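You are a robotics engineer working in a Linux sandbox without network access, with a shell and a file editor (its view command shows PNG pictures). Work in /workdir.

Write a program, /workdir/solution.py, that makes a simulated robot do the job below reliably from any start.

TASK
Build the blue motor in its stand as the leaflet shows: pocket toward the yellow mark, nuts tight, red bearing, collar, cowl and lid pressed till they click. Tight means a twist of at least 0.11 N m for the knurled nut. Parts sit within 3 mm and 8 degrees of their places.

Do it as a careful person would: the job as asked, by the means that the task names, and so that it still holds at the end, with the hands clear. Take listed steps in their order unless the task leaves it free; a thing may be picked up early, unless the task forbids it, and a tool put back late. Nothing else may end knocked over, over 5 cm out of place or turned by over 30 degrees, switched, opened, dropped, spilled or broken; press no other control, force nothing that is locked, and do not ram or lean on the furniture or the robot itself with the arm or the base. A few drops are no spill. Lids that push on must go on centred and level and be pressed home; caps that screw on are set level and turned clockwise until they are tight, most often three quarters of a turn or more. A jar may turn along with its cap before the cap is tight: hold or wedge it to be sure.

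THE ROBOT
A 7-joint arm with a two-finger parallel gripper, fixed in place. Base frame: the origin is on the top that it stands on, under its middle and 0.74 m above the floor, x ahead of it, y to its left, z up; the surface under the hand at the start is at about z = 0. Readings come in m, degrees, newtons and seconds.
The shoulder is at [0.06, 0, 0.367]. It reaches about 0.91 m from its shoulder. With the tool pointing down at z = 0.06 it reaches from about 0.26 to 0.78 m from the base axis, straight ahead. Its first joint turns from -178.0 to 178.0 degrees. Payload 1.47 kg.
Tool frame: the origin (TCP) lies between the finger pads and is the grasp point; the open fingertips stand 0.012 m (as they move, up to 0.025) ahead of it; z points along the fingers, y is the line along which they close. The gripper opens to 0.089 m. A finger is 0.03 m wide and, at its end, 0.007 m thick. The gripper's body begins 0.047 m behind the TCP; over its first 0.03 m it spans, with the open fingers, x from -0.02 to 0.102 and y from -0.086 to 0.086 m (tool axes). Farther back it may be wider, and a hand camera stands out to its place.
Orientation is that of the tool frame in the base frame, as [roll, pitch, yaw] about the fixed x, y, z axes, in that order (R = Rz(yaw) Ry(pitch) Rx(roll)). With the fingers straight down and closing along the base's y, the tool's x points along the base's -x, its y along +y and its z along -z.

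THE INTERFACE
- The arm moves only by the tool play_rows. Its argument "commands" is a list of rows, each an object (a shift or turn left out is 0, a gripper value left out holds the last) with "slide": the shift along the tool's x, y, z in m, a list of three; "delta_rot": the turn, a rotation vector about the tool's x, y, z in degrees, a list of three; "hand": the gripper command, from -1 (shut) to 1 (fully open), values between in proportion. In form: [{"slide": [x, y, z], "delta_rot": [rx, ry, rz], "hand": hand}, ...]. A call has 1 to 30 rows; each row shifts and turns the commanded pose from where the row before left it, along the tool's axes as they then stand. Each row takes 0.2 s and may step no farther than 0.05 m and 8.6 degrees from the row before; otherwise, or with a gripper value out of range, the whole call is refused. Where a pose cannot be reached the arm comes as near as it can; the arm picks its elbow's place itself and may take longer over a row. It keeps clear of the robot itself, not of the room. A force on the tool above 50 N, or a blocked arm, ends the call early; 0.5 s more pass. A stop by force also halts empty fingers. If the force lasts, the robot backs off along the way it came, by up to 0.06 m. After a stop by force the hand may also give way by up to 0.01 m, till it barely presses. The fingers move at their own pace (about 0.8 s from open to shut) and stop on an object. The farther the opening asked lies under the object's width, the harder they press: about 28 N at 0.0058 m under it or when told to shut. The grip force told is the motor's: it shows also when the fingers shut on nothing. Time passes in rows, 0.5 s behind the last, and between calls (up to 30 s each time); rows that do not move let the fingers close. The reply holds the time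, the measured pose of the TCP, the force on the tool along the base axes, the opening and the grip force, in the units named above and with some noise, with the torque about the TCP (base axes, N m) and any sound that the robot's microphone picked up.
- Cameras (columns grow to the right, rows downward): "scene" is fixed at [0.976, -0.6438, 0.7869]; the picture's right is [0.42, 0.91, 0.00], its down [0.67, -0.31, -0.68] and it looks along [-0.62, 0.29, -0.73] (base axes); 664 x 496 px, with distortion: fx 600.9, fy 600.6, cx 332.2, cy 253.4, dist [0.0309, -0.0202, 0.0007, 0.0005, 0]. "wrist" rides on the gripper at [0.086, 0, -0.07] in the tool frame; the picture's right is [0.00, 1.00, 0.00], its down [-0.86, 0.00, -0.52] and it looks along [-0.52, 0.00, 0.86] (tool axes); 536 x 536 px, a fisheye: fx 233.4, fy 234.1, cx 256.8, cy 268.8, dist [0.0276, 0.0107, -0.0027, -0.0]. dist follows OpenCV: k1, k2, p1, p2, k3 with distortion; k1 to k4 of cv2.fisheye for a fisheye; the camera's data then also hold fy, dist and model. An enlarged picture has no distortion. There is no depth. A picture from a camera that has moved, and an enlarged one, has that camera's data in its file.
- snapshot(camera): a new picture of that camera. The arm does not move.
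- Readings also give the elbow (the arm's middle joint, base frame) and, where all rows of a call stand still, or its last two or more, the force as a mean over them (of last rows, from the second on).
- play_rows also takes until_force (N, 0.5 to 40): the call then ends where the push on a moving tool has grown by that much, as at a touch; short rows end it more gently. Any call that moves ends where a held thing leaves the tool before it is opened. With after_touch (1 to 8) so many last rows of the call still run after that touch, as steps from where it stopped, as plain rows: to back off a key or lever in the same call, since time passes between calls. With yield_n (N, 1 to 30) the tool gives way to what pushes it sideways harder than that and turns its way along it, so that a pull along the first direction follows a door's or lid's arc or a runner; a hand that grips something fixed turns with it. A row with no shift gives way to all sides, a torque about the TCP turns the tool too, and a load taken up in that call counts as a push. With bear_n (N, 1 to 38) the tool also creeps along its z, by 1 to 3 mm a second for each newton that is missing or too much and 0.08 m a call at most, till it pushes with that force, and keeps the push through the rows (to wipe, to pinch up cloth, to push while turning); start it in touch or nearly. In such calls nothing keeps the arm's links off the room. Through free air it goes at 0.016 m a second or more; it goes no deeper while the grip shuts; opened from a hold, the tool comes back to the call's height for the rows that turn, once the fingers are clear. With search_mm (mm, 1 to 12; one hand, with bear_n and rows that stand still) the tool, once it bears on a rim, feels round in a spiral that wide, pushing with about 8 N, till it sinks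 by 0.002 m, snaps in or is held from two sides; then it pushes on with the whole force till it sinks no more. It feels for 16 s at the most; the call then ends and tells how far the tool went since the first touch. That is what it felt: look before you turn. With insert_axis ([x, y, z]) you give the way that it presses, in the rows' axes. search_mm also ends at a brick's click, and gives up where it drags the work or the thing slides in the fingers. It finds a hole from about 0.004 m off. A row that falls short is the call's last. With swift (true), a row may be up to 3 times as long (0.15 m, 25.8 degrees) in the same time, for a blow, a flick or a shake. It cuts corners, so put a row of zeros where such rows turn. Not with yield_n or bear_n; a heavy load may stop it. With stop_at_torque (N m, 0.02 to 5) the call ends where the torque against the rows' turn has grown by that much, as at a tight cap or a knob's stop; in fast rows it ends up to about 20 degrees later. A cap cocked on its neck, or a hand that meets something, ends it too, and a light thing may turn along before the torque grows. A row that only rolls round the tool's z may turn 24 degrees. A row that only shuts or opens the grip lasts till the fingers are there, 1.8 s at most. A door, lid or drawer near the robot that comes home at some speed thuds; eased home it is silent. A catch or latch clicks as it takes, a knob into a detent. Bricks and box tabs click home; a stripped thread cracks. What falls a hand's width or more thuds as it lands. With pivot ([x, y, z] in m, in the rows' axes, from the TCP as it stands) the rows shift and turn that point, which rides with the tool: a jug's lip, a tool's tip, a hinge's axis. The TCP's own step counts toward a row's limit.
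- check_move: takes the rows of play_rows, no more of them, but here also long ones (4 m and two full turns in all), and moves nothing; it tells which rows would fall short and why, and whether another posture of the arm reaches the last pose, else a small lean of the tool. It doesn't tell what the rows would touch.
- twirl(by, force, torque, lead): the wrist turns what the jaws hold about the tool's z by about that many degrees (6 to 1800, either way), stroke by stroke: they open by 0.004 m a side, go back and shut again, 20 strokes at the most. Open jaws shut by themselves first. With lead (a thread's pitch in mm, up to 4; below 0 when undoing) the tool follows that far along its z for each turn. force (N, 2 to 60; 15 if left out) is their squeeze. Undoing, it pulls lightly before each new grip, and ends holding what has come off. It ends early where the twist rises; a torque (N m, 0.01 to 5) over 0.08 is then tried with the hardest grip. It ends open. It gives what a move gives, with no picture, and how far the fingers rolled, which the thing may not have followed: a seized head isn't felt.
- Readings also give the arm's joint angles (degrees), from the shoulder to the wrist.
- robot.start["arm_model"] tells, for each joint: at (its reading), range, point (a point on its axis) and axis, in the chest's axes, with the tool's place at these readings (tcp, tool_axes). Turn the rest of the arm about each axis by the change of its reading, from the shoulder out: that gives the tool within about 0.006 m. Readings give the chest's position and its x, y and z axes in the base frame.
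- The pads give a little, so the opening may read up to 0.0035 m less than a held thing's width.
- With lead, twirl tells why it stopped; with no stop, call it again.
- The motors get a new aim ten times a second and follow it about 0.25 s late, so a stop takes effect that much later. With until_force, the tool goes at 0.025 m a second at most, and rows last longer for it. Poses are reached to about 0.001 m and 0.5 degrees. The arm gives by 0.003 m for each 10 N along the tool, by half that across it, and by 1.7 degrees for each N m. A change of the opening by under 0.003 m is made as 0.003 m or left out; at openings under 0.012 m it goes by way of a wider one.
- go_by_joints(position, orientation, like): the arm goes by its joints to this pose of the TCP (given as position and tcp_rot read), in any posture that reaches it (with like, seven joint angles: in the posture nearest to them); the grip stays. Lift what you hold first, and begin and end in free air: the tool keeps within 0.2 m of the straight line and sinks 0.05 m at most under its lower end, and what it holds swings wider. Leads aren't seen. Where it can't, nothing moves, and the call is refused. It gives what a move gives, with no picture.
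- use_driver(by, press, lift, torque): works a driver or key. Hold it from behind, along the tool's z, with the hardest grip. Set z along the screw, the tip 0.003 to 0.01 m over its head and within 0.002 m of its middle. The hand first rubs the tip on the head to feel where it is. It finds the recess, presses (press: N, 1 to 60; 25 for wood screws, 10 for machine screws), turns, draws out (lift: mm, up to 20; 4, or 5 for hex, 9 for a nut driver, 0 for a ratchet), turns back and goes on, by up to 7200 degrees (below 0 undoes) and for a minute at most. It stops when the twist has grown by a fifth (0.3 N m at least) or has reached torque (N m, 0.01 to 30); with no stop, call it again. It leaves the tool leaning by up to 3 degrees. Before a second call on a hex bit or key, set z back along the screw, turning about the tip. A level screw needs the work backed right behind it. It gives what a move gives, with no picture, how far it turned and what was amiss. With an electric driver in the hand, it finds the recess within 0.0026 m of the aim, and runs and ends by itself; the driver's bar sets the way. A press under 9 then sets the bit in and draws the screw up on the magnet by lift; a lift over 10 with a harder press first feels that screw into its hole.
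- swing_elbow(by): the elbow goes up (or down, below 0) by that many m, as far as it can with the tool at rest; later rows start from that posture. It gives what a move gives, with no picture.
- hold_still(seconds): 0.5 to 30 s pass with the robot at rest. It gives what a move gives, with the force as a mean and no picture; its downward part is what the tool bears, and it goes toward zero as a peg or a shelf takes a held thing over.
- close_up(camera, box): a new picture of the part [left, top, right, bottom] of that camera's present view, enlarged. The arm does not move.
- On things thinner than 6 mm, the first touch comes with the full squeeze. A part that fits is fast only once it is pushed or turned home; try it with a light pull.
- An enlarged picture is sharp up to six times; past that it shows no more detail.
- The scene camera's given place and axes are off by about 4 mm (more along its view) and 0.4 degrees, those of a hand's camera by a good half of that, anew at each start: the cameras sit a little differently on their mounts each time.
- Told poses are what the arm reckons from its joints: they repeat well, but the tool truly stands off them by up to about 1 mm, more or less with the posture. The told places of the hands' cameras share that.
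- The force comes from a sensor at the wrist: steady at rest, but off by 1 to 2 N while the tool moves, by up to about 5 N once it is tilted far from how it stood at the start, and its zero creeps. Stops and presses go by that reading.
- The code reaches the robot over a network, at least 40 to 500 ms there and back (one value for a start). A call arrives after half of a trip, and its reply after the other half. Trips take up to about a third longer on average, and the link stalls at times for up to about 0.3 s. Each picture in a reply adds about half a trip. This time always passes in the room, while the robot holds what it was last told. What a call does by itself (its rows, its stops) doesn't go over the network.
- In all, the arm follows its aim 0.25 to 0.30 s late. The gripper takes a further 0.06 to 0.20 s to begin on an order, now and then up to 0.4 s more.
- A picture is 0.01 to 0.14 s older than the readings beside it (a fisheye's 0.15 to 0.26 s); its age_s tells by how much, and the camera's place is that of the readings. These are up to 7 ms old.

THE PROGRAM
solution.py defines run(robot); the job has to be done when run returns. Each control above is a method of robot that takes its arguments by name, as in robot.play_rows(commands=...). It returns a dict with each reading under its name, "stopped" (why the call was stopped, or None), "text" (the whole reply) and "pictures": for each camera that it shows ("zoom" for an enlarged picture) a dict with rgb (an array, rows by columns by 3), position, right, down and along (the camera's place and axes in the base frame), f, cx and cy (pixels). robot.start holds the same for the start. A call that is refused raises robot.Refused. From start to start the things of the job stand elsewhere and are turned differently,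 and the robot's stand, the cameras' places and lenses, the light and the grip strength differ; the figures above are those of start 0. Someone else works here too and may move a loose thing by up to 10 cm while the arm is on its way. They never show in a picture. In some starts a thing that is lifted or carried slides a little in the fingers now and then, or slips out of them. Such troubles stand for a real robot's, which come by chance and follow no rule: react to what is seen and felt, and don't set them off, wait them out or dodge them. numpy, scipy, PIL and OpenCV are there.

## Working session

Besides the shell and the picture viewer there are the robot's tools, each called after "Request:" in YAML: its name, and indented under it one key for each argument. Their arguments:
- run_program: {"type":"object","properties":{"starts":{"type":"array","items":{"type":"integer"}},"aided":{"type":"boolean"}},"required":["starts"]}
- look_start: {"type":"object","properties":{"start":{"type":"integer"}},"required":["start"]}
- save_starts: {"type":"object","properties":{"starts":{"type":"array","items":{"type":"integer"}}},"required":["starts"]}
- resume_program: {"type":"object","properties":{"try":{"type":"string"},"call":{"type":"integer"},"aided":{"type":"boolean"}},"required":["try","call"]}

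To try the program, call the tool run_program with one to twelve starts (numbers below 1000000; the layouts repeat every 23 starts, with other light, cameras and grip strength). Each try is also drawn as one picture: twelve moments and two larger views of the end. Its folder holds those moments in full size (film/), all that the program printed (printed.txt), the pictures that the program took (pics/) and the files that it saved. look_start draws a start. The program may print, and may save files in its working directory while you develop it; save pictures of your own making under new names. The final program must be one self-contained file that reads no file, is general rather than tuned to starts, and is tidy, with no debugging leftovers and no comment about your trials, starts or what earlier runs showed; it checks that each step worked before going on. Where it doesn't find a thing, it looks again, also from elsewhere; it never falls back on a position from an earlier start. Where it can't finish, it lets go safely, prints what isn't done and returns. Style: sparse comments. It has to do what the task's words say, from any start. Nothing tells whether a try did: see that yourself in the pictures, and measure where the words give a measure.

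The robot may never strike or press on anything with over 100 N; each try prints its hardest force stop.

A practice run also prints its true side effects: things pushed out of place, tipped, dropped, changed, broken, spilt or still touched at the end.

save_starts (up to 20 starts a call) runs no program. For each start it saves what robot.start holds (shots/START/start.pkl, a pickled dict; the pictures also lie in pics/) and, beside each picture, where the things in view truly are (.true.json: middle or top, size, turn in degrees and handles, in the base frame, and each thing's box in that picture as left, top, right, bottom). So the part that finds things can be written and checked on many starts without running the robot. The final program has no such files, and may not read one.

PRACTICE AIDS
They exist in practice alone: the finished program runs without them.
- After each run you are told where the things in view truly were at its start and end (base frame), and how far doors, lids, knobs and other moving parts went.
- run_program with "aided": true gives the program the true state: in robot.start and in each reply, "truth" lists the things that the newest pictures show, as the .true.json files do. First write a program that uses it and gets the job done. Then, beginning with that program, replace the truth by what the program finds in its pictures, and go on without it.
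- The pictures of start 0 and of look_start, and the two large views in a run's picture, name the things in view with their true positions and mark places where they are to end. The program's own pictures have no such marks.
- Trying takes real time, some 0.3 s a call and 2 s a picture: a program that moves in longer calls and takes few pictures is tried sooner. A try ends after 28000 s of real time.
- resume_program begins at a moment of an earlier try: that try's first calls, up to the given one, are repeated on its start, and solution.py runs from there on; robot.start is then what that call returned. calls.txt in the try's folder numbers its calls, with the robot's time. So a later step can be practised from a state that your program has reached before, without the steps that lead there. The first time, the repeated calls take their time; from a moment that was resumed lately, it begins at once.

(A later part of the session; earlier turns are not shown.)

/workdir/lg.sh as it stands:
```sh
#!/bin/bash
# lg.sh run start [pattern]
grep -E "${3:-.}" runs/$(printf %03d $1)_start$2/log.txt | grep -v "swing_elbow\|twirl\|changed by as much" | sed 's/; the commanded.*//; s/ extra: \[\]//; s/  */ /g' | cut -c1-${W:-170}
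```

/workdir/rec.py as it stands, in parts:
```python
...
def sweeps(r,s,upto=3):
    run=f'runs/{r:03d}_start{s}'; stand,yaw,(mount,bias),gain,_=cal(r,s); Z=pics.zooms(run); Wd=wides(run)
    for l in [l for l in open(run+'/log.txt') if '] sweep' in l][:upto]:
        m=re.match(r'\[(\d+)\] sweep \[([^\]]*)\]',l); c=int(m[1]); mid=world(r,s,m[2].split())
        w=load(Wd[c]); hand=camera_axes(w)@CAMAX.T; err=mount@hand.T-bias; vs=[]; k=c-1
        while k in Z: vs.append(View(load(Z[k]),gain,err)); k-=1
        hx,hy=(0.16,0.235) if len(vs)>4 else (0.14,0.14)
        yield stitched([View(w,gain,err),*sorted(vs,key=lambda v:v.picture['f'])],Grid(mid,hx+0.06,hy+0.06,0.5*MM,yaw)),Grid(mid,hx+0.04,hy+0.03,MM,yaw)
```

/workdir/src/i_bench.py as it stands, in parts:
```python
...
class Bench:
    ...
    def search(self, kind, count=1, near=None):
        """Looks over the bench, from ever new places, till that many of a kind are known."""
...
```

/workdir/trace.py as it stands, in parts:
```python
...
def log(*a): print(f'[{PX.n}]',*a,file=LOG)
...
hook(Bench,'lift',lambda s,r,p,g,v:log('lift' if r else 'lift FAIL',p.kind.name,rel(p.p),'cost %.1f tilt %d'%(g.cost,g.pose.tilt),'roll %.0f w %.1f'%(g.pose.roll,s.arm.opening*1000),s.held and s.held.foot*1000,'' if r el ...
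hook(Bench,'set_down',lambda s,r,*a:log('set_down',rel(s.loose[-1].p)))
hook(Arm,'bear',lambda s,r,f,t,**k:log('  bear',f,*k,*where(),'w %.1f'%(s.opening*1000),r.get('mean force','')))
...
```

Request:
run_program:
  starts: [300,301,302,303,304,305,306,307,308,309,310,311]
  aided: true

```text
start 300: the program ran to its end; ended at 2022 s after 799 calls; force stops 0; side effects: none; picture: runs/047_start300/film.png
truly, at the start (base frame, m): drive end shield middle [0.248, 0.329, 0.04], turned -115.0 degrees; blue motor stator middle [0.382, -0.002, 0.025], turned -70.0 degrees; cage rotor middle [0.535, 0.299, 0.064], turned -135.0 degrees; bearing spacer middle [0.415, 0.51, 0.004], turned 18.0 degrees; green sealed bearing middle [0.586, 0.249, 0.004], turned 111.0 degrees; fan end shield middle [0.674, 0.287, 0.009], turned 154.0 degrees; cooling fan middle [0.639, 0.411, 0.006], turned 28.0 degrees; little yellow capacitor middle [0.299, 0.231, 0.022], turned -153.0 degrees; red sealed bearing middle [0.474, 0.079, 0.004], turned 107.0 degrees; knurled nut middle [0.399, 0.182, 0.007], turned -144.0 degrees; knurled nut middle [0.419, 0.132, 0.007], turned 115.0 degrees; knurled nut middle [0.553, 0.148, 0.007], turned 109.0 degrees; knurled nut middle [0.596, 0.374, 0.007], turned -155.0 degrees; fan collar middle [0.489, 0.197, 0.004], turned 4.0 degrees; blue fan cowl middle [0.749, 0.368, 0.018], turned 97.0 degrees; pocket lid middle [0.421, 0.394, 0.009], turned 56.0 degrees
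truly, at the end (base frame, m): drive end shield middle [0.442, 0.264, 0.08], turned -135.0 degrees; blue motor stator middle [0.453, 0.253, 0.074], turned 44.0 degrees; fan end shield middle [0.442, 0.265, 0.105], turned 135.0 degrees; cooling fan middle [0.442, 0.265, 0.121], turned 38.0 degrees; knurled nut middle [0.442, 0.302, 0.114], turned -150.0 degrees; knurled nut middle [0.442, 0.227, 0.114], turned 115.0 degrees; knurled nut middle [0.405, 0.264, 0.114], turned 112.0 degrees; knurled nut middle [0.479, 0.264, 0.114], turned -173.0 degrees; blue fan cowl middle [0.442, 0.265, 0.125], turned 116.0 degrees; pocket lid middle [0.477, 0.23, 0.093], turned -36.0 degrees; rotor rest middle [0.513, 0.421, 0.024], turned 45.0 degrees; leaflet middle [0.191, 0.492, 0.133], turned 45.0 degrees
built 16 calls 799 real 1456 cpu 51

start 301: the program ran to its end; ended at 1705 s after 1441 calls; force stops 0; side effects: none; picture: runs/047_start301/film.png
truly, at the start (base frame, m): drive end shield middle [0.271, -0.004, 0.04], turned -160.0 degrees; blue motor stator middle [0.427, 0.263, 0.025], turned -92.0 degrees; cage rotor middle [0.541, -0.052, 0.064], turned 136.0 degrees; bearing spacer middle [0.552, 0.05, 0.004], turned -159.0 degrees; green sealed bearing middle [0.795, 0.095, 0.004], turned 133.0 degrees; fan end shield middle [0.875, 0.134, 0.009], turned -105.0 degrees; cooling fan middle [0.809, -0.026, 0.006], turned 105.0 degrees; little yellow capacitor middle [0.429, 0.144, 0.022], turned 42.0 degrees; red sealed bearing middle [0.624, 0.238, 0.004], turned 63.0 degrees; knurled nut middle [0.272, 0.204, 0.007], turned -53.0 degrees; knurled nut middle [0.35, -0.049, 0.007], turned 79.0 degrees; knurled nut middle [0.712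, -0.06, 0.007], turned -102.0 degrees; knurled nut middle [0.461, 0.024, 0.007], turned 55.0 degrees; fan collar middle [0.789, 0.051, 0.004], turned 69.0 degrees; blue fan cowl middle [0.655, 0.021, 0.018], turned 153.0 degrees; pocket lid middle [0.292, 0.137, 0.009], turned -21.0 degrees
truly, at the end (base frame, m): drive end shield middle [0.55, 0.125, 0.08], turned -90.0 degrees; blue motor stator middle [0.55, 0.108, 0.074], turned 0.0 degrees; cage rotor middle [0.557, -0.074, 0.017], turned -178.0 degrees; bearing spacer middle [0.43, 0.064, 0.004], turned -155.0 degrees; green sealed bearing middle [0.795, 0.095, 0.004], turned 133.0 degrees; fan end shield middle [0.845, 0.121, 0.009], turned -96.0 degrees; cooling fan middle [0.809, -0.026, 0.006], turned 105.0 degrees; little yellow capacitor middle [0.429, 0.144, 0.022], turned 42.0 degrees; red sealed bearing middle [0.55, 0.125, 0.048], turned 38.0 degrees; knurled nut middle [0.272, 0.204, 0.007], turned -53.0 degrees; knurled nut middle [0.35, -0.049, 0.007], turned 79.0 degrees; knurled nut middle [0.712, -0.06, 0.007], turned -102.0 degrees; knurled nut middle [0.461, 0.024, 0.007], turned 55.0 degrees; fan collar middle [0.789, 0.051, 0.004], turned 69.0 degrees; blue fan cowl middle [0.655, 0.021, 0.018], turned 153.0 degrees; pocket lid middle [0.292, 0.137, 0.009], turned -21.0 degrees
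! Slipped fan end shield [275.8  -6.7  25.9]
! Slipped rotor [   0.2 -106.6   84.2]
solution.py:222: RuntimeWarning: invalid value encountered in divide
  along /= np.linalg.norm(along, axis=1, keepdims=True)
solution.py:240: RuntimeWarning: invalid value encountered in divide
  return uv + offset[:, None] * normal, normal / per_mm, good
Stopped: the rotor could not be picked up. Not done: rotor, spacer, green bearing, fan end shield, knurled nut, fan, collar, cowl, capacitor, lid
built 3 calls 1441 real 1765 cpu 584

start 302: the program ran to its end; ended at 456 s after 277 calls; force stops 0; side effects: none; picture: runs/047_start302/film.png
truly, at the start (base frame, m): drive end shield middle [-0.007, -0.348, 0.04], turned -79.0 degrees; blue motor stator middle [0.091, -0.186, 0.025], turned 123.0 degrees; cage rotor middle [0.373, -0.363, 0.064], turned -163.0 degrees; bearing spacer middle [0.209, -0.302, 0.004], turned 49.0 degrees; green sealed bearing middle [0.228, -0.341, 0.004], turned 50.0 degrees; fan end shield middle [0.209, -0.636, 0.009], turned -132.0 degrees; cooling fan middle [0.238, -0.543, 0.006], turned 37.0 degrees; little yellow capacitor middle [0.168, -0.233, 0.022], turned 5.0 degrees; red sealed bearing middle [0.135, -0.556, 0.004], turned 114.0 degrees; knurled nut middle [0.019, -0.527, 0.007], turned -86.0 degrees; knurled nut middle [0.103, -0.514, 0.007], turned -41.0 degrees; knurled nut middle [0.452, -0.7, 0.007], turned 25.0 degrees; knurled nut middle [0.104, -0.596, 0.007], turned -151.0 degrees; fan collar middle [0.268, -0.323, 0.004], turned 144.0 degrees; blue fan cowl middle [0.408, -0.595, 0.018], turned 55.0 degrees; pocket lid middle [0.244, -0.255, 0.009], turned 65.0 degrees
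truly, at the end (base frame, m): drive end shield middle [0.159, -0.407, 0.08], turned -45.0 degrees; blue motor stator middle [0.147, -0.419, 0.074], turned -45.0 degrees; cage rotor middle [0.159, -0.407, 0.074], turned -159.0 degrees; bearing spacer middle [0.042, -0.354, 0.004], turned 52.0 degrees; green sealed bearing middle [0.117, -0.279, 0.004], turned 35.0 degrees; fan end shield middle [0.209, -0.636, 0.009], turned -132.0 degrees; cooling fan middle [0.238, -0.543, 0.006], turned 37.0 degrees; little yellow capacitor middle [0.168, -0.233, 0.022], turned 5.0 degrees; knurled nut middle [0.019, -0.527, 0.007], turned -86.0 degrees; knurled nut middle [0.103, -0.514, 0.007], turned -41.0 degrees; knurled nut middle [0.452, -0.7, 0.007], turned 25.0 degrees; knurled nut middle [0.104, -0.596, 0.007], turned -151.0 degrees; fan collar middle [0.268, -0.323, 0.004], turned 144.0 degrees; blue fan cowl middle [0.408, -0.595, 0.018], turned 55.0 degrees; pocket lid middle [0.244, -0.255, 0.009], turned 65.0 degrees; rotor rest middle [0.315, -0.477, 0.024], turned -45.0 degrees
Stopped: <lambda>() got an unexpected keyword argument 'sag'. Not done: spacer, green bearing, fan end shield, knurled nut, fan, collar, cowl, capacitor, lid
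built 4 calls 277 real 387 cpu 37

start 303: the program ran to its end; ended at 1846 s after 862 calls; force stops 0; side effects: none; picture: runs/047_start303/film.png
truly, at the start (base frame, m): drive end shield middle [0.422, 0.187, 0.04], turned 160.0 degrees; blue motor stator middle [0.183, 0.248, 0.025], turned 51.0 degrees; cage rotor middle [0.734, 0.526, 0.064], turned -83.0 degrees; bearing spacer middle [0.54, 0.534, 0.004], turned 85.0 degrees; green sealed bearing middle [0.269, 0.254, 0.004], turned -140.0 degrees; fan end shield middle [0.644, 0.469, 0.009], turned 179.0 degrees; cooling fan middle [0.314, 0.498, 0.006], turned 146.0 degrees; little yellow capacitor middle [0.278, 0.385, 0.022], turned 82.0 degrees; red sealed bearing middle [0.547, 0.248, 0.004], turned 107.0 degrees; knurled nut middle [0.205, 0.452, 0.007], turned 121.0 degrees; knurled nut middle [0.383, 0.081, 0.007], turned -142.0 degrees; knurled nut middle [0.497, 0.228, 0.007], turned 65.0 degrees; knurled nut middle [0.307, 0.224, 0.007], turned -168.0 degrees; fan collar middle [0.599, 0.577, 0.004], turned -119.0 degrees; blue fan cowl middle [0.471, 0.389, 0.018], turned 69.0 degrees; pocket lid middle [0.472, 0.281, 0.009], turned -168.0 degrees
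truly, at the end (base frame, m): drive end shield middle [0.371, 0.335, 0.08], turned -135.0 degrees; blue motor stator middle [0.382, 0.324, 0.074], turned 44.0 degrees; fan end shield middle [0.371, 0.336, 0.105], turned -135.0 degrees; cooling fan middle [0.371, 0.335, 0.121], turned 128.0 degrees; knurled nut middle [0.334, 0.336, 0.114], turned 64.0 degrees; knurled nut middle [0.409, 0.335, 0.114], turned -138.0 degrees; knurled nut middle [0.371, 0.298, 0.114], turned 58.0 degrees; knurled nut middle [0.372, 0.373, 0.114], turned 166.0 degrees; blue fan cowl middle [0.371, 0.336, 0.125], turned 73.0 degrees; pocket lid middle [0.405, 0.3, 0.092], turned 133.0 degrees; rotor rest middle [0.442, 0.491, 0.024], turned 45.0 degrees; leaflet middle [0.13, 0.572, 0.133], turned 49.0 degrees
! Slipped fan end shield [ 217.8 -103.1   25.5]
built 16 calls 862 real 1382 cpu 56

start 304: the program ran to its end; ended at 1757 s after 840 calls; force stops 0; side effects: none; picture: runs/047_start304/film.png
truly, at the start (base frame, m): drive end shield middle [0.369, -0.338, 0.04], turned -38.0 degrees; blue motor stator middle [0.234, -0.317, 0.025], turned 85.0 degrees; cage rotor middle [0.339, -0.152, 0.064], turned -6.0 degrees; bearing spacer middle [0.597, -0.277, 0.004], turned -138.0 degrees; green sealed bearing middle [0.769, -0.179, 0.004], turned 89.0 degrees; fan end shield middle [0.722, -0.373, 0.009], turned 177.0 degrees; cooling fan middle [0.661, -0.269, 0.006], turned -165.0 degrees; little yellow capacitor middle [0.327, -0.255, 0.022], turned 59.0 degrees; red sealed bearing middle [0.56, -0.075, 0.004], turned 79.0 degrees; knurled nut middle [0.076, -0.316, 0.007], turned 156.0 degrees; knurled nut middle [0.228, -0.163, 0.007],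 turned 155.0 degrees; knurled nut middle [0.514, -0.349, 0.007], turned -121.0 degrees; knurled nut middle [0.243, -0.427, 0.007], turned -40.0 degrees; fan collar middle [0.372, -0.222, 0.004], turned -26.0 degrees; blue fan cowl middle [0.839, -0.244, 0.018], turned 27.0 degrees; pocket lid middle [0.529, -0.128, 0.009], turned 115.0 degrees
truly, at the end (base frame, m): drive end shield middle [0.45, -0.226, 0.08], turned 0.0 degrees; blue motor stator middle [0.45, -0.242, 0.074], turned -1.0 degrees; fan end shield middle [0.451, -0.225, 0.105], turned 180.0 degrees; cooling fan middle [0.45, -0.225, 0.121], turned -139.0 degrees; knurled nut middle [0.477, -0.252, 0.114], turned -143.0 degrees; knurled nut middle [0.424, -0.252, 0.114], turned -175.0 degrees; knurled nut middle [0.477, -0.199, 0.114], turned -153.0 degrees; knurled nut middle [0.424, -0.199, 0.114], turned -3.0 degrees; blue fan cowl middle [0.451, -0.225, 0.125], turned 45.0 degrees; pocket lid middle [0.45, -0.275, 0.092], turned 1.0 degrees; rotor rest middle [0.61, -0.165, 0.024], turned 0.0 degrees; leaflet middle [0.544, 0.077, 0.133], turned 1.0 degrees
built 16 calls 840 real 1374 cpu 74

start 305: the program ran to its end; ended at 2247 s after 913 calls; force stops 0; side effects: none; picture: runs/047_start305/film.png
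truly, at the start (base frame, m): drive end shield middle [0.3, 0.063, 0.04], turned -145.0 degrees; blue motor stator middle [0.178, 0.053, 0.025], turned 42.0 degrees; cage rotor middle [0.197, 0.151, 0.064], turned -139.0 degrees; bearing spacer middle [0.286, 0.228, 0.004], turned -64.0 degrees; green sealed bearing middle [0.456, 0.128, 0.004], turned 6.0 degrees; fan end shield middle [0.595, 0.362, 0.009], turned -134.0 degrees; cooling fan middle [0.698, 0.424, 0.006], turned 107.0 degrees; little yellow capacitor middle [0.531, 0.423, 0.022], turned 87.0 degrees; red sealed bearing middle [0.257, 0.002, 0.004], turned 58.0 degrees; knurled nut middle [0.23, 0.094, 0.007], turned 23.0 degrees; knurled nut middle [0.283, -0.056, 0.007], turned 95.0 degrees; knurled nut middle [0.369, 0.032, 0.007], turned -48.0 degrees; knurled nut middle [0.301, 0.296, 0.007], turned -27.0 degrees; fan collar middle [0.507, 0.175, 0.004], turned 164.0 degrees; blue fan cowl middle [0.588, 0.51, 0.018], turned -49.0 degrees; pocket lid middle [0.382, -0.045, 0.009], turned -62.0 degrees
truly, at the end (base frame, m): drive end shield middle [0.371, 0.195, 0.08], turned -135.0 degrees; blue motor stator middle [0.383, 0.184, 0.074], turned 46.0 degrees; fan end shield middle [0.371, 0.196, 0.105], turned -135.0 degrees; cooling fan middle [0.371, 0.195, 0.121], turned 118.0 degrees; knurled nut middle [0.371, 0.157, 0.114], turned -60.0 degrees; knurled nut middle [0.334, 0.195, 0.114], turned 117.0 degrees; knurled nut middle [0.371, 0.232, 0.114], turned -63.0 degrees; knurled nut middle [0.409, 0.195, 0.114], turned -71.0 degrees; blue fan cowl middle [0.371, 0.196, 0.125], turned -48.0 degrees; pocket lid middle [0.406, 0.161, 0.092], turned -98.0 degrees; rotor rest middle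 [0.442, 0.35, 0.024], turned 45.0 degrees; leaflet middle [0.212, 0.46, 0.133], turned 40.0 degrees
built 16 calls 913 real 1596 cpu 72

start 306: the program ran to its end; ended at 1784 s after 828 calls; force stops 0; side effects: none; picture: runs/047_start306/film.png
truly, at the start (base frame, m): drive end shield middle [0.366, -0.022, 0.04], turned 180.0 degrees; blue motor stator middle [0.24, -0.113, 0.025], turned 3.0 degrees; cage rotor middle [0.512, -0.1, 0.07], turned -5.0 degrees; bearing spacer middle [0.67, -0.194, 0.004], turned -133.0 degrees; green sealed bearing middle [0.852, -0.127, 0.004], turned -45.0 degrees; fan end shield middle [0.778, -0.055, 0.009], turned 66.0 degrees; cooling fan middle [0.467, 0.028, 0.006], turned -178.0 degrees; little yellow capacitor middle [0.51, -0.249, 0.022], turned 120.0 degrees; red sealed bearing middle [0.356, -0.163, 0.004], turned -142.0 degrees; knurled nut middle [0.279, -0.009, 0.007], turned -28.0 degrees; knurled nut middle [0.561, -0.259, 0.007], turned -129.0 degrees; knurled nut middle [0.388, -0.315, 0.007], turned -15.0 degrees; knurled nut middle [0.432, -0.199, 0.007], turned -94.0 degrees; fan collar middle [0.718, -0.32, 0.004], turned -22.0 degrees; blue fan cowl middle [0.637, -0.266, 0.018], turned -157.0 degrees; pocket lid middle [0.371, -0.233, 0.009], turned -76.0 degrees
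truly, at the end (base frame, m): drive end shield middle [0.45, -0.125, 0.08], turned 180.0 degrees; blue motor stator middle [0.45, -0.141, 0.074], turned -1.0 degrees; fan end shield middle [0.451, -0.124, 0.105], turned 89.0 degrees; cooling fan middle [0.451, -0.124, 0.121], turned 178.0 degrees; knurled nut middle [0.477, -0.151, 0.114], turned -47.0 degrees; knurled nut middle [0.424, -0.151, 0.114], turned -109.0 degrees; knurled nut middle [0.424, -0.098, 0.114], turned -1.0 degrees; knurled nut middle [0.477, -0.098, 0.114], turned -101.0 degrees; blue fan cowl middle [0.451, -0.124, 0.125], turned -132.0 degrees; pocket lid middle [0.45, -0.174, 0.092], turned -129.0 degrees; rotor rest middle [0.61, -0.065, 0.024], turned 0.0 degrees; leaflet middle [0.39, 0.213, 0.133], turned 0.0 degrees
built 16 calls 828 real 1373 cpu 83

start 307: the program ran to its end; ended at 1706 s after 751 calls; force stops 0; side effects: none; picture: runs/047_start307/film.png
truly, at the start (base frame, m): drive end shield middle [0.396, 0.126, 0.04], turned 43.0 degrees; blue motor stator middle [0.198, 0.176, 0.025], turned 68.0 degrees; cage rotor middle [0.401, 0.499, 0.064], turned 63.0 degrees; bearing spacer middle [0.67, 0.298, 0.004], turned -70.0 degrees; green sealed bearing middle [0.599, 0.426, 0.004], turned -166.0 degrees; fan end shield middle [0.474, 0.197, 0.009], turned -23.0 degrees; cooling fan middle [0.542, 0.376, 0.006], turned -177.0 degrees; little yellow capacitor middle [0.208, 0.304, 0.022], turned 92.0 degrees; red sealed bearing middle [0.278, 0.043, 0.004], turned -148.0 degrees; knurled nut middle [0.354, 0.228, 0.007], turned 41.0 degrees; knurled nut middle [0.609, 0.236, 0.007], turned -26.0 degrees; knurled nut middle [0.516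, 0.125, 0.007], turned -120.0 degrees; knurled nut middle [0.279, 0.426, 0.007], turned -46.0 degrees; fan collar middle [0.355, 0.388, 0.004], turned -142.0 degrees; blue fan cowl middle [0.741, 0.41, 0.018], turned 131.0 degrees; pocket lid middle [0.283, 0.303, 0.009], turned 71.0 degrees
truly, at the end (base frame, m): drive end shield middle [0.442, 0.337, 0.08], turned 45.0 degrees; blue motor stator middle [0.453, 0.325, 0.074], turned 44.0 degrees; fan end shield middle [0.442, 0.337, 0.105], turned -45.0 degrees; cooling fan middle [0.442, 0.337, 0.121], turned -170.0 degrees; knurled nut middle [0.442, 0.374, 0.114], turned 14.0 degrees; knurled nut middle [0.405, 0.337, 0.114], turned -35.0 degrees; knurled nut middle [0.48, 0.337, 0.114], turned -114.0 degrees; knurled nut middle [0.442, 0.299, 0.114], turned -78.0 degrees; blue fan cowl middle [0.442, 0.337, 0.125], turned 144.0 degrees; pocket lid middle [0.476, 0.302, 0.092], turned -27.0 degrees; rotor rest middle [0.513, 0.491, 0.024], turned 45.0 degrees; leaflet middle [0.204, 0.572, 0.133], turned 51.0 degrees
built 16 calls 751 real 1255 cpu 47

start 308: the program ran to its end; ended at 2083 s after 823 calls; force stops 0; side effects: none; picture: runs/047_start308/film.png
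truly, at the start (base frame, m): drive end shield middle [0.209, -0.246, 0.04], turned 144.0 degrees; blue motor stator middle [0.38, -0.263, 0.025], turned -180.0 degrees; cage rotor middle [0.471, -0.282, 0.064], turned 0.0 degrees; bearing spacer middle [0.637, -0.255, 0.004], turned -103.0 degrees; green sealed bearing middle [0.456, -0.209, 0.004], turned 103.0 degrees; fan end shield middle [0.766, -0.27, 0.009], turned 53.0 degrees; cooling fan middle [0.825, -0.042, 0.006], turned 162.0 degrees; little yellow capacitor middle [0.311, -0.146, 0.022], turned 3.0 degrees; red sealed bearing middle [0.49, 0.025, 0.004], turned -6.0 degrees; knurled nut middle [0.347, 0.06, 0.007], turned 54.0 degrees; knurled nut middle [0.495, -0.214, 0.007], turned 86.0 degrees; knurled nut middle [0.398, -0.106, 0.007], turned -119.0 degrees; knurled nut middle [0.606, -0.308, 0.007], turned 160.0 degrees; fan collar middle [0.548, -0.28, 0.004], turned -3.0 degrees; blue fan cowl middle [0.631, -0.183, 0.018], turned 176.0 degrees; pocket lid middle [0.399, 0.003, 0.009], turned 43.0 degrees
truly, at the end (base frame, m): drive end shield middle [0.501, -0.125, 0.08], turned 180.0 degrees; blue motor stator middle [0.501, -0.141, 0.074], turned 0.0 degrees; fan end shield middle [0.501, -0.125, 0.105], turned 90.0 degrees; cooling fan middle [0.501, -0.125, 0.121], turned 169.0 degrees; knurled nut middle [0.527, -0.152, 0.114], turned 14.0 degrees; knurled nut middle [0.527, -0.099, 0.114], turned 70.0 degrees; knurled nut middle [0.474, -0.152, 0.114], turned -93.0 degrees; knurled nut middle [0.474, -0.099, 0.114], turned 160.0 degrees; blue fan cowl middle [0.501, -0.125, 0.125], turned -163.0 degrees; pocket lid middle [0.501, -0.174, 0.093], turned -47.0 degrees; rotor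 rest middle [0.66, -0.065, 0.024], turned 0.0 degrees; leaflet middle [0.519, 0.194, 0.133], turned -1.0 degrees
built 16 calls 823 real 1558 cpu 91

start 309: the program ran to its end; ended at 1828 s after 800 calls; force stops 0; side effects: none; picture: runs/047_start309/film.png
truly, at the start (base frame, m): drive end shield middle [0.244, -0.387, 0.04], turned 150.0 degrees; blue motor stator middle [0.127, -0.331, 0.025], turned -87.0 degrees; cage rotor middle [0.426, -0.212, 0.064], turned -37.0 degrees; bearing spacer middle [0.405, -0.508, 0.004], turned 40.0 degrees; green sealed bearing middle [0.434, -0.474, 0.004], turned 70.0 degrees; fan end shield middle [0.658, -0.528, 0.009], turned 62.0 degrees; cooling fan middle [0.543, -0.607, 0.006], turned -75.0 degrees; little yellow capacitor middle [0.403, -0.404, 0.022], turned 146.0 degrees; red sealed bearing middle [0.343, -0.175, 0.004], turned 92.0 degrees; knurled nut middle [0.295, -0.154, 0.007], turned -138.0 degrees; knurled nut middle [0.397, -0.256, 0.007], turned 45.0 degrees; knurled nut middle [0.193, -0.264, 0.007], turned -47.0 degrees; knurled nut middle [0.286, -0.455, 0.007], turned -57.0 degrees; fan collar middle [0.579, -0.408, 0.004], turned 63.0 degrees; blue fan cowl middle [0.321, -0.52, 0.018], turned 80.0 degrees; pocket lid middle [0.232, -0.286, 0.009], turned 153.0 degrees
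truly, at the end (base frame, m): drive end shield middle [0.336, -0.3, 0.08], turned 135.0 degrees; blue motor stator middle [0.325, -0.312, 0.074], turned -45.0 degrees; fan end shield middle [0.337, -0.3, 0.105], turned 45.0 degrees; cooling fan middle [0.336, -0.3, 0.121], turned -70.0 degrees; knurled nut middle [0.299, -0.3, 0.114], turned -176.0 degrees; knurled nut middle [0.336, -0.338, 0.114], turned 7.0 degrees; knurled nut middle [0.374, -0.301, 0.114], turned -82.0 degrees; knurled nut middle [0.337, -0.263, 0.114], turned -68.0 degrees; blue fan cowl middle [0.337, -0.3, 0.125], turned 97.0 degrees; pocket lid middle [0.302, -0.335, 0.092], turned 107.0 degrees; rotor rest middle [0.492, -0.371, 0.024], turned -45.0 degrees; leaflet middle [0.616, -0.108, 0.133], turned -45.0 degrees
built 16 calls 800 real 1440 cpu 77

start 310: the program ran to its end; ended at 419 s after 292 calls; force stops 0; side effects: none; picture: runs/047_start310/film.png
truly, at the start (base frame, m): drive end shield middle [0.232, -0.117, 0.04], turned 49.0 degrees; blue motor stator middle [0.464, 0.093, 0.025], turned 126.0 degrees; cage rotor middle [0.587, -0.096, 0.064], turned -2.0 degrees; bearing spacer middle [0.349, 0.122, 0.004], turned 53.0 degrees; green sealed bearing middle [0.685, -0.108, 0.004], turned 19.0 degrees; fan end shield middle [0.762, -0.026, 0.009], turned 87.0 degrees; cooling fan middle [0.757, -0.136, 0.006], turned -31.0 degrees; little yellow capacitor middle [0.506, -0.053, 0.022], turned -62.0 degrees; red sealed bearing middle [0.467, -0.126, 0.004], turned -143.0 degrees; knurled nut middle [0.431, -0.044, 0.007], turned 37.0 degrees; knurled nut middle [0.639, -0.004, 0.007], turned -69.0 degrees; knurled nut middle [0.317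, -0.038, 0.007], turned -175.0 degrees; knurled nut middle [0.64, 0.159, 0.007], turned 130.0 degrees; fan collar middle [0.383, -0.126, 0.004], turned -169.0 degrees; blue fan cowl middle [0.895, -0.098, 0.018], turned 104.0 degrees; pocket lid middle [0.275, 0.097, 0.009], turned -14.0 degrees
truly, at the end (base frame, m): drive end shield middle [0.351, -0.12, 0.044], turned 57.0 degrees; blue motor stator middle [0.464, 0.093, 0.025], turned 126.0 degrees; cage rotor middle [0.587, -0.096, 0.064], turned -2.0 degrees; bearing spacer middle [0.349, 0.122, 0.004], turned 53.0 degrees; green sealed bearing middle [0.685, -0.108, 0.004], turned 19.0 degrees; fan end shield middle [0.762, -0.026, 0.009], turned 87.0 degrees; cooling fan middle [0.757, -0.136, 0.006], turned -31.0 degrees; little yellow capacitor middle [0.415, 0.01, 0.022], turned -54.0 degrees; red sealed bearing middle [0.467, -0.126, 0.004], turned -143.0 degrees; knurled nut middle [0.431, -0.044, 0.007], turned 37.0 degrees; knurled nut middle [0.67, -0.006, 0.007], turned -69.0 degrees; knurled nut middle [0.317, -0.038, 0.007], turned -175.0 degrees; knurled nut middle [0.64, 0.159, 0.007], turned 130.0 degrees; fan collar middle [0.384, -0.127, 0.004], turned -171.0 degrees; blue fan cowl middle [0.895, -0.098, 0.018], turned 104.0 degrees; pocket lid middle [0.275, 0.097, 0.009], turned -14.0 degrees
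! Slipped drive end shield [-175.  -145.8   24.7]
Stopped: the drive end shield was not found. Not done: drive end shield, red bearing, stator, rotor, spacer, green bearing, fan end shield, knurled nut, fan, collar, cowl, capacitor, lid
built 0 calls 292 real 429 cpu 84

start 311: the program ran to its end; ended at 1655 s after 636 calls; force stops 0; side effects: none; picture: runs/047_start311/film.png
truly, at the start (base frame, m): drive end shield middle [0.335, 0.336, 0.04], turned 43.0 degrees; blue motor stator middle [0.227, 0.241, 0.025], turned -38.0 degrees; cage rotor middle [0.437, 0.685, 0.064], turned 29.0 degrees; bearing spacer middle [0.471, 0.49, 0.004], turned 1.0 degrees; green sealed bearing middle [0.236, 0.6, 0.004], turned -132.0 degrees; fan end shield middle [0.415, 0.376, 0.009], turned -52.0 degrees; cooling fan middle [0.602, 0.531, 0.006], turned -44.0 degrees; little yellow capacitor middle [0.031, 0.434, 0.022], turned 10.0 degrees; red sealed bearing middle [0.392, 0.537, 0.004], turned 11.0 degrees; knurled nut middle [0.178, 0.505, 0.007], turned -173.0 degrees; knurled nut middle [0.57, 0.485, 0.007], turned 62.0 degrees; knurled nut middle [0.19, 0.319, 0.007], turned 35.0 degrees; knurled nut middle [0.242, 0.39, 0.007], turned 160.0 degrees; fan collar middle [0.461, 0.339, 0.004], turned 142.0 degrees; blue fan cowl middle [0.532, 0.58, 0.018], turned 146.0 degrees; pocket lid middle [0.176, 0.372, 0.009], turned 101.0 degrees
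truly, at the end (base frame, m): drive end shield middle [0.301, 0.477, 0.08], turned 44.0 degrees; blue motor stator middle [0.312, 0.465, 0.074], turned 44.0 degrees; cage rotor middle [0.301, 0.477, 0.074], turned 12.0 degrees; green sealed bearing middle [0.3, 0.477, 0.101], turned -163.0 degrees; fan end shield middle [0.3, 0.478, 0.105], turned 45.0 degrees; cooling fan middle [0.206, 0.573, 0.006], turned -32.0 degrees; little yellow capacitor middle [0.031, 0.434, 0.022], turned 10.0 degrees; knurled nut middle [0.301, 0.515, 0.114], turned 101.0 degrees; knurled nut middle [0.338, 0.477, 0.114], turned 25.0 degrees; knurled nut middle [0.263, 0.478, 0.114], turned -18.0 degrees; knurled nut middle [0.3, 0.44, 0.114], turned 124.0 degrees; fan collar middle [0.461, 0.339, 0.004], turned 142.0 degrees; blue fan cowl middle [0.532, 0.58, 0.018], turned 146.0 degrees; pocket lid middle [0.176, 0.372, 0.009], turned 101.0 degrees; leaflet middle [-0.011, 0.611, 0.133], turned 48.0 degrees; rotor rest middle [0.371, 0.633, 0.024], turned 45.0 degrees
Stopped: <lambda>() got an unexpected keyword argument 'sag'. Not done: fan, collar, cowl, capacitor, lid
built 11 calls 636 real 1154 cpu 44
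```

```bash
cd /workdir && sed -i "s/lambda s,r,\*a:log('set_down'/lambda s,r,*a,**k:log('set_down'/" trace.py && W=200 ./lg.sh 47 301 | awk -F'[][]' '$2>50' | grep -v "sweep" | head -70 | tail -52
```

```text
[127] set_down [-209.6 -89.8 0. ]
[132] measure drive end shield [-209.7 -90.1 0. ] 1.00 TRUE [-209.7 -90. 40. ] z[0.0, 0.079] tilt0 yaw-151.0 extra: [('rotor', 0.44, [261.0, -105.0])]
[144] lift drive end shield [-209.7 -90.1 0. ] cost 0.4 tilt 0 roll -23 w 79.6 [-0.2 -0. 73.3] 
[146] in hand drive d [ 0.2 0.3 -0. ] q 0.87 [-209.9 -90.3 -0. ] w 79.6 TRUE [-209.7 -90. 40. ] z[0.0, 0.079] tilt0 yaw-151.0
[150] in hand drive d [ 0. -0. -0.] q 0.88 [ 0.6 -0.8 65.2] w 79.6 TRUE [ 0.2 -0.9 105. ] z[0.065, 0.144] tilt0 yaw-90.0
[156] bear 8 yield_n foot [ 0.7 0.2 39.9] w 79.6 [-1.19, -0.95, 4.41]
[161] locate drive end shield [ 0.7 0.1 40. ] yaw 0.1 q 1.00 TRUE [ 1.2 0.1 80. ] z[0.04, 0.119] tilt0 yaw-90.0
[161] DONE drive end shield t 234 shaft 
[166] measure red bearing [ 73.5 112.5 0. ] 0.93 TRUE [ 74.2 113.1 4. ] z[0.0, 0.008] tilt0 yaw63.0 extra: [('rotor', 0.44, [261.0, -105.0])]
[178] lift red bearing [ 73.5 112.4 0. ] cost 0.0 tilt 0 roll 0 w 26.0 [-0.3 0. 27. ] 
[180] in hand red b d [-0.2 0.1 0. ] q 0.82 [ 73.4 112.7 -0. ] w 26.0 TRUE [ 73.2 113.1 4. ] z[0.0, 0.008] tilt0 yaw63.0
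[183] in hand red b d [-0.2 0.1 0. ] q 0.81 [ 0.9 0.6 133.4] w 26.0 TRUE [ 1.2 0.1 138. ] z[0.134, 0.142] tilt0 yaw40.0
[185] bear 5 yield_n foot [ 1.1 0.2 50. ] w 26.0 [-1.31, -0.59, 3.98]
[197] bear 4 yield_n tips [ 1.3 0.3 53. ] w 0.0 [-0.38, -0.76, 2.31]
[198] bear 15 yield_n tips [ 1.3 0.3 52.9] w 0.0 [-6.06, -1.81, 14.55]
[199] bear 20 yield_n tips [ 1.4 0.3 52.8] w 0.0 [-7.2, -2.41, 19.63]
[200] * play_rows {'bear_n': 25, 'yield_n': 8} mean force: [-7.56, -2.54, 24.31] | heard: snap
[200] bear 25 yield_n tips [ 0.9 0.4 51.7] w 0.0 [-7.56, -2.54, 24.31]
[201] bear 3 yield_n tips [-2.6 -0.7 52.1] w 0.0 [1.31, 0.07, 4.69]
[205] locate red bearing [-0.8 -0.4 44. ] yaw 0.1 q 1.00 TRUE [-0.8 0.1 48. ] z[0.044, 0.052] tilt0 yaw38.0
[205] DONE red bearing t 301 shaft 
[210] measure stator [-107. 137. 0.] 0.89 TRUE [-122.8 138. 25. ] z[0.0, 0.05] tilt0 yaw-92.0 extra: [('rotor', 0.44, [261.0, -105.0])]
[220] lift stator [-107. 136.9 0. ] cost 0.6 tilt 0 roll -36 w 62.0 [ 0.5 0. 54.3] 
[222] in hand stato d [ 0.1 0.4 -0. ] q 0.66 [-107. 137.1 0. ] w 62.0 TRUE [-122.8 137. 25. ] z[0.0, 0.05] tilt0 yaw-92.0
[227] in hand stato d [-0.4 0.1 -0. ] q 0.54 [ -1.4 -0.2 132.9] w 62.0 TRUE [ -0.8 -16.9 158. ] z[0.133, 0.183] tilt0 yaw0.0
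[232] bear 8 yield_n foot [ 0.1 -0.5 48.9] w 62.0 [-0.52, -0.77, 1.5]
[237] locate stator [-0.1 -0.2 49. ] yaw 0.0 q 0.88 TRUE [ 0.2 -16.9 74. ] z[0.049, 0.099] tilt0 yaw0.0
[240] locate pocket [ -0.2 -49.1 49. ] yaw 0.1 q 0.99 
[240] DONE stator t 356 shaft 
[245] measure rotor [ -9.2 -177.2 0. ] 0.99 TRUE [ -8.7 -176.9 64. ] z[0.0, 0.128] tilt0 yaw136.0 extra: [('rotor', 0.44, [261.0, -105.0])]
[256] lift rotor [ -9.4 -177.2 0. ] cost 0.0 tilt 0 roll 0 w 7.6 [ -0.2 0. 112.2] 
[258] in hand rotor d [-0. 0.1 -0. ] q 0.60 [ -9.4 -177. 0. ] w 7.6 TRUE [ -8.7 -176.9 64. ] z[0.0, 0.128] tilt0 yaw136.0
[262] in hand rotor d [1.8 0.5 0. ] q 0.55 [ -0.5 -0.6 134.6] w 7.6 TRUE [ 0.2 -0.9 198. ] z[0.133, 0.262] tilt0 yaw139.0
[264] * play_rows {} heard: thud | stopped in row 23: the held thing left the tool
[264] TROUBLE Slipped('a part slipped out of the fingers') rotor [ 0.2 -106.6 84.2]
[273] after TRUE [ 7.3 -198.9 17. ] z[-0.005, 0.038] tilt90 yaw-178.0
[278] measure MISS rotor LYING 91 [ 6.7 -199.1 0. ] 0.38 TRUE [ 7.3 -198.9 17. ] z[-0.005, 0.038] tilt90 yaw-178.0 extra: [('rotor', 0.44, [261.0, -105.0])]
[283] measure MISS rotor [ 29.8 -58.6 6. ] 0.00 TRUE [ 7.3 -198.9 17. ] z[-0.005, 0.038] tilt90 yaw-178.0
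[366] measure MISS rotor [ 260.8 -104.8 0. ] 0.00 TRUE [ 7.3 -198.9 17. ] z[-0.005, 0.038] tilt90 yaw-178.0
[449] measure MISS rotor LYING 91 [ 6.7 -199.1 0. ] 0.42 TRUE [ 7.3 -198.9 17. ] z[-0.005, 0.038] tilt90 yaw-178.0
[532] measure MISS rotor LYING 91 [ 6.7 -199.1 0. ] 0.44 TRUE [ 7.3 -198.9 17. ] z[-0.005, 0.038] tilt90 yaw-178.0
[614] measure MISS rotor LYING 91 [ 6.7 -199.1 0. ] 0.39 TRUE [ 7.3 -198.9 17. ] z[-0.005, 0.038] tilt90 yaw-178.0
[696] measure MISS rotor LYING 91 [ 6.7 -199.1 0. ] 0.41 TRUE [ 7.3 -198.9 17. ] z[-0.005, 0.038] tilt90 yaw-178.0
[778] measure MISS rotor LYING 91 [ 6.7 -199.1 0. ] 0.37 TRUE [ 7.3 -198.9 17. ] z[-0.005, 0.038] tilt90 yaw-178.0
[861] measure MISS rotor LYING 91 [ 6.7 -199.1 0. ] 0.36 TRUE [ 7.3 -198.9 17. ] z[-0.005, 0.038] tilt90 yaw-178.0
[944] measure MISS rotor LYING 91 [ 6.7 -199.1 0. ] 0.37 TRUE [ 7.3 -198.9 17. ] z[-0.005, 0.038] tilt90 yaw-178.0
[1027] measure MISS rotor LYING 91 [ 6.7 -199.1 0. ] 0.33 TRUE [ 7.3 -198.9 17. ] z[-0.005, 0.038] tilt90 yaw-178.0
[1110] measure MISS rotor LYING 91 [ 6.7 -199.1 0. ] 0.44 TRUE [ 7.3 -198.9 17. ] z[-0.005, 0.038] tilt90 yaw-178.0
[1193] measure MISS rotor LYING 91 [ 6.7 -199.1 0. ] 0.38 TRUE [ 7.3 -198.9 17. ] z[-0.005, 0.038] tilt90 yaw-178.0
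[1275] measure MISS rotor LYING 91 [ 6.7 -199.1 0. ] 0.35 TRUE [ 7.3 -198.9 17. ] z[-0.005, 0.038] tilt90 yaw-178.0
[1358] measure MISS rotor LYING 91 [ 6.7 -199.1 0. ] 0.42 TRUE [ 7.3 -198.9 17. ] z[-0.005, 0.038] tilt90 yaw-178.0
[1440] measure MISS rotor LYING 91 [ 6.7 -199.1 0. ] 0.41 TRUE [ 7.3 -198.9 17. ] z[-0.005, 0.038] tilt90 yaw-178.0
```

```bash
cd /workdir && W=220 ./lg.sh 47 310 | head -24; W=200 ./lg.sh 47 302 | grep -B6 Traceback | head; W=200 ./lg.sh 47 311 | grep -B6 Traceback | head
```

```text
[40] sweep [-260. 0. 0.]
[49] sweep [20. -0. 0.]
[58] sweep [300. -0. 0.]
[58] survey [549.6 24.6 0. ] -0.1 mount [ 1. 0.4 0.1 -0.3 -0.4 6.2] [-0.3 1.3 0. 1. -0.5 0. ] gain [1.19, 1.15, 1.2] red b:1.00 colla:1.00 knurl:1.00 space:0.87 drive:0.85 knurl:0.79 stato:0.65 lid:0.63 rotor:1.00 knurl:
[63] measure knurled nut [ 88.7 -29.4 0. ] 1.00 TRUE [ 89.5 -28.5 7. ] z[0.0, 0.014] tilt0 yaw-69.0
[75] lift knurled nut [ 88.7 -29.4 0. ] cost 1.0 tilt 0 roll 0 w 16.1 [ 0. -0. 25.6] 
[80] set_down [119.8 -29.8 0. ]
[85] measure capacitor [-43.6 -78. 0. ] 0.96 TRUE [-43.4 -77.7 22. ] z[0.0, 0.044] tilt0 yaw-62.0
[94] lift capacitor [-43.6 -78. 0. ] cost 0.3 tilt 0 roll 0 w 21.6 [-0.1 -0. 57.2] 
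[99] set_down [-134.7 -14.9 0. ]
[104] measure drive end shield [-318.1 -141.3 0. ] 0.90 TRUE [-317.3 -142.3 40. ] z[0.0, 0.079] tilt0 yaw49.0
[114] lift drive end shield [-317.9 -141.7 0. ] cost 2.4 tilt -8 roll 38 w 79.6 [12.4 0. 74. ] 
[119] set_down [-254.7 -165.3 0. ]
[124] measure drive end shield [-254.8 -165.1 0. ] 1.00 TRUE [-254.3 -165.1 40. ] z[0.0, 0.079] tilt0 yaw52.0
[135] lift drive end shield [-254.8 -165.1 0. ] cost 0.6 tilt 0 roll 37 w 79.6 [-0. -0. 73.2] 
[137] in hand drive d [ 0.1 -0.4 0. ] q 0.76 [-254.8 -165.3 -0. ] w 79.6 TRUE [-254.3 -165.1 40. ] z[0.0, 0.079] tilt0 yaw52.0
[138] * play_rows {} stopped in row 15: the held thing left the tool
[138] TROUBLE Slipped('a part slipped out of the fingers') drive end shield [-175. -145.8 24.7]
[149] sweep [-175. -145.8 0. ]
[149] after TRUE [-198.3 -145. 44. ] z[0.0, 0.088] tilt9 yaw57.0
[157] sweep [-260. 100. 0.]
[164] sweep [ 20. 100. 0.]
[171] sweep [300. 100. 0.]
[178] sweep [-260. -120. 0.]
[248] locate rotor [-0.4 -0.3 10. ] yaw 0.0 q 0.90 TRUE [ 0.1 -0.6 74. ] z[0.01, 0.138] tilt0 yaw-159.0
[248] DONE rotor t 403 shaft [-0.5 -0.3 0. ]
[253] measure spacer [-38.4 108.5 0. ] 0.95 TRUE [-38.6 109.1 4. ] z[0.0, 0.007] tilt0 yaw49.0
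[265] lift spacer [-38.4 108.5 0. ] cost 0.0 tilt 0 roll 0 w 14.8 [-0.2 -0. 26.5] 
[267] in hand space d [ 0.2 0.1 -0. ] q 0.70 [-38.5 108.2 0. ] w 14.8 TRUE [-38.6 107.7 4. ] z[0.0, 0.007] tilt0 yaw49.0
[270] in hand space d [-0.9 0.7 0. ] q 0.61 [ -0.5 -0.5 153.2] w 14.8 TRUE [ -0.6 -1.3 157. ] z[0.153, 0.16] tilt0 yaw68.0
Traceback (most recent call last):
[603] lift fan [ 251.8 -174.7 0. ] cost 4.7 tilt 20 roll 10 w 44.8 [-12. -0. 26.6] 
[608] set_down [ 150.1 -180. 0. ]
[613] measure fan [ 149.1 -179.9 0. ] 1.00 TRUE [ 148.6 -179.8 6. ] z[0.0, 0.012] tilt0 yaw-44.0
[623] lift fan [ 149.1 -179.9 0. ] cost 0.0 tilt 0 roll 0 w 44.8 [ 0.6 0. 24.9] 
[625] in hand fan d [0.2 0. 0. ] q 0.91 [ 149.1 -179.4 -0. ] w 44.8 TRUE [ 149.3 -179.1 6. ] z[0.0, 0.012] tilt0 yaw-44.0
[629] in hand fan d [3.9 0.1 0. ] q 0.65 [ 0.2 1.3 152.7] w 44.8 TRUE [ -0. 1.1 155. ] z[0.149, 0.161] tilt0 yaw-45.0
Traceback (most recent call last):
```

```bash
cd /workdir && for f in runs/*/log.txt; do grep -H -A12 "TROUBLE Slipped" $f | grep -E "TROUBLE Slipped|\] after" | sed 's/runs\///; s/\/log.txt//; s/TROUBLE Slipped.*fingers.)//; s/  */ /g' | awk '{printf "%s ", $0; if ($0 ~ /after/) print ""}' | sed -E 's/ [0-9]+_start[0-9]+-\[[0-9]+\]//' | cut -c1-150; done; grep -l "DONE lid" runs/*/log.txt | wc -l
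```

```text
023_start3:[91] drive end shield [-97. -57. 39.4] after TRUE [-111.6 -61.4 40. ] z[0.0, 0.079] tilt0 yaw-68.0 
024_start20:[64] drive end shield [ 2.5 -94.9 65. ] after TRUE [ 6.3 -107.6 40. ] z[0.0, 0.079] tilt0 yaw6.0 
024_start20:[90] drive end shield [ 6.1 -96.1 64.7] after TRUE [ 3.3 -105.6 40. ] z[0.0, 0.079] tilt0 yaw5.0 
024_start20:[340] green bearing [ 63.2 -59.1 77.8] after TRUE [ 87.4 -75.8 4. ] z[0.0, 0.007] tilt0 yaw-68.0 
024_start4:[310] fan end shield [ 266.7 -105.7 24.2] after TRUE [287.2 -98.2 9. ] z[0.0, 0.017] tilt0 yaw179.0 
027_start22:[402] knurled nut [-114.4 -18.8 45.5] after TRUE [-122.3 -21.8 7. ] z[0.0, 0.014] tilt0 yaw-19.0 
027_start3:[708] capacitor [-80.1 92.1 37.8] after TRUE [-83.9 99. 22. ] z[0.0, 0.044] tilt0 yaw-2.0 
027_start4:[68] drive end shield [ -45.9 -107.3 25.3] after TRUE [ -95.3 -129.9 267. ] z[0.223, 0.311] tilt6 yaw164.0 
027_start61:[647] cowl [336.5 -88.6 25.5] after TRUE [355.1 -97.6 18. ] z[0.0, 0.036] tilt0 yaw138.0 
027_start74:[481] knurled nut [-133.3 -143. 25.1] after TRUE [-154.3 -155.3 7. ] z[0.0, 0.014] tilt0 yaw-20.0 
038_start112:[363] green bearing [ 82.6 -78.5 32.1] after TRUE [ 92.2 -88.5 4. ] z[0.0, 0.007] tilt0 yaw-64.0 
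038_start17:[345] fan end shield [117.5 108.4 65.6] after TRUE [129.8 162. 9. ] z[0.0, 0.017] tilt0 yaw48.0 
038_start17:[679] fan [ 207.6 -119.7 24.9] after TRUE [ 221.9 -132.1 6. ] z[0.0, 0.012] tilt0 yaw-74.0 
038_start4:[368] fan end shield [183.1 -98.1 40.2] after TRUE [ 191.5 -105.2 9. ] z[0.0, 0.017] tilt0 yaw-179.0 
038_start56:[333] fan end shield [215.4 -41.4 24.6] after TRUE [241.6 -47. 9. ] z[0.0, 0.017] tilt0 yaw53.0 
041_start9:[56] TROUBLE Slipped('test') capacitor [ -50.3 -147.2 99.6] after TRUE [ -16.3 -157.6 11. ] z[-0.004, 0.026] tilt90 yaw74.0 
042_start9:[101] TROUBLE Slipped('test') knurled nut [ -48.9 -145. 100.4] after TRUE [ -37.3 -154.6 8. ] z[-0.003, 0.019] tilt90 yaw-153.0 
044_start206:[615] fan [206.9 -36.4 25.6] after TRUE [227.5 -20.3 6. ] z[0.0, 0.012] tilt0 yaw134.0 
044_start209:[708] collar [ 49.2 -17.8 144.5] after TRUE [ 66. -23.5 10. ] z[0.006, 0.014] tilt0 yaw59.0 
047_start301:[96] fan end shield [275.8 -6.7 25.9] after TRUE [295.2 -3.8 9. ] z[0.0, 0.017] tilt0 yaw-96.0 
047_start301:[264] rotor [ 0.2 -106.6 84.2] after TRUE [ 7.3 -198.9 17. ] z[-0.005, 0.038] tilt90 yaw-178.0 
047_start303:[338] fan end shield [ 217.8 -103.1 25.5] after TRUE [237.7 -99.4 9. ] z[0.0, 0.017] tilt0 yaw-180.0 
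047_start310:[138] drive end shield [-175. -145.8 24.7] after TRUE [-198.3 -145. 44. ] z[0.0, 0.088] tilt9 yaw57.0 
46
```

```bash
cd /workdir && cat > t34.py <<'E'
import re,glob,numpy as np
out=[]
for f in sorted(glob.glob('runs/04[47]_*/log.txt')+glob.glob('runs/038_*/log.txt')):
    L=[l for l in open(f) if 'in hand' in l or '] lift ' in l]
    for a,b,c in zip(L,L[1:],L[2:]):
        if 'lift' in a and 'in hand' in b and 'in hand' in c:
            def P(l):
                v=[np.array(x.split(),float) for x in re.findall(r'\[([-\d. ]+ [-\d. ]+)\]',l)]
                z=re.search(r'z\[([-\d.]+),',l); q=float(re.search(r'q ([\d.]+)',l)[1])
                return v,(float(z[1])*1000 if z else np.nan),q
            (v1,z1,q1),(v2,z2,q2)=P(b),P(c); d=v2[0]-v1[0]
            out.append((f[5:17],b.split()[3],d[0],d[1],q1,q2,(z2-v2[1][2])-(z1-v1[1][2]),re.search(r'tilt(\d+)',c)[1] if 'tilt' in c else ''))
print(len(out))
for o in out:
    if np.hypot(o[2],o[3])>1.0 or o[5]<0.65*o[4] or abs(o[6])>1.6: print(*[('%.1f'%x if isinstance(x,float) else x) for x in o])
E
python3 t34.py
```

```text
519
038_start11/ colla -0.7 0.4 0.9 0.6 -0.1 1
038_start112 rotor 6.1 -4.6 0.6 0.2 -26.6 3
038_start112 rotor 1.0 -0.9 0.6 0.7 0.1 0
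038_start24/ drive 1.5 -0.1 0.9 0.6 -3.2 0
038_start24/ rotor -0.3 -1.1 0.6 0.7 0.1 0
038_start4/l colla 1.5 0.8 0.9 0.6 -2.0 0
038_start55/ space -0.7 0.8 0.7 0.7 0.8 1
044_start202 rotor -0.5 0.9 0.6 0.6 0.2 0
044_start203 stato -0.8 0.7 0.6 0.5 -0.5 0
044_start205 capac -0.9 0.5 0.9 0.8 0.0 0
044_start210 rotor 6.9 1.4 0.5 0.1 -27.1 7
044_start55/ colla -0.5 0.8 0.9 0.6 0.2 0
047_start301 rotor 1.8 0.4 0.6 0.6 -1.6 0
047_start302 space -1.1 0.6 0.7 0.6 -0.2 0
047_start306 cowl -1.2 -0.1 0.9 0.9 0.4 0
047_start311 green 1.1 -0.2 0.9 0.9 -0.5 0
047_start311 fan 1.1 0.4 0.7 1.0 -0.1 0
047_start311 fan 3.7 0.1 0.9 0.7 -3.7 0
```

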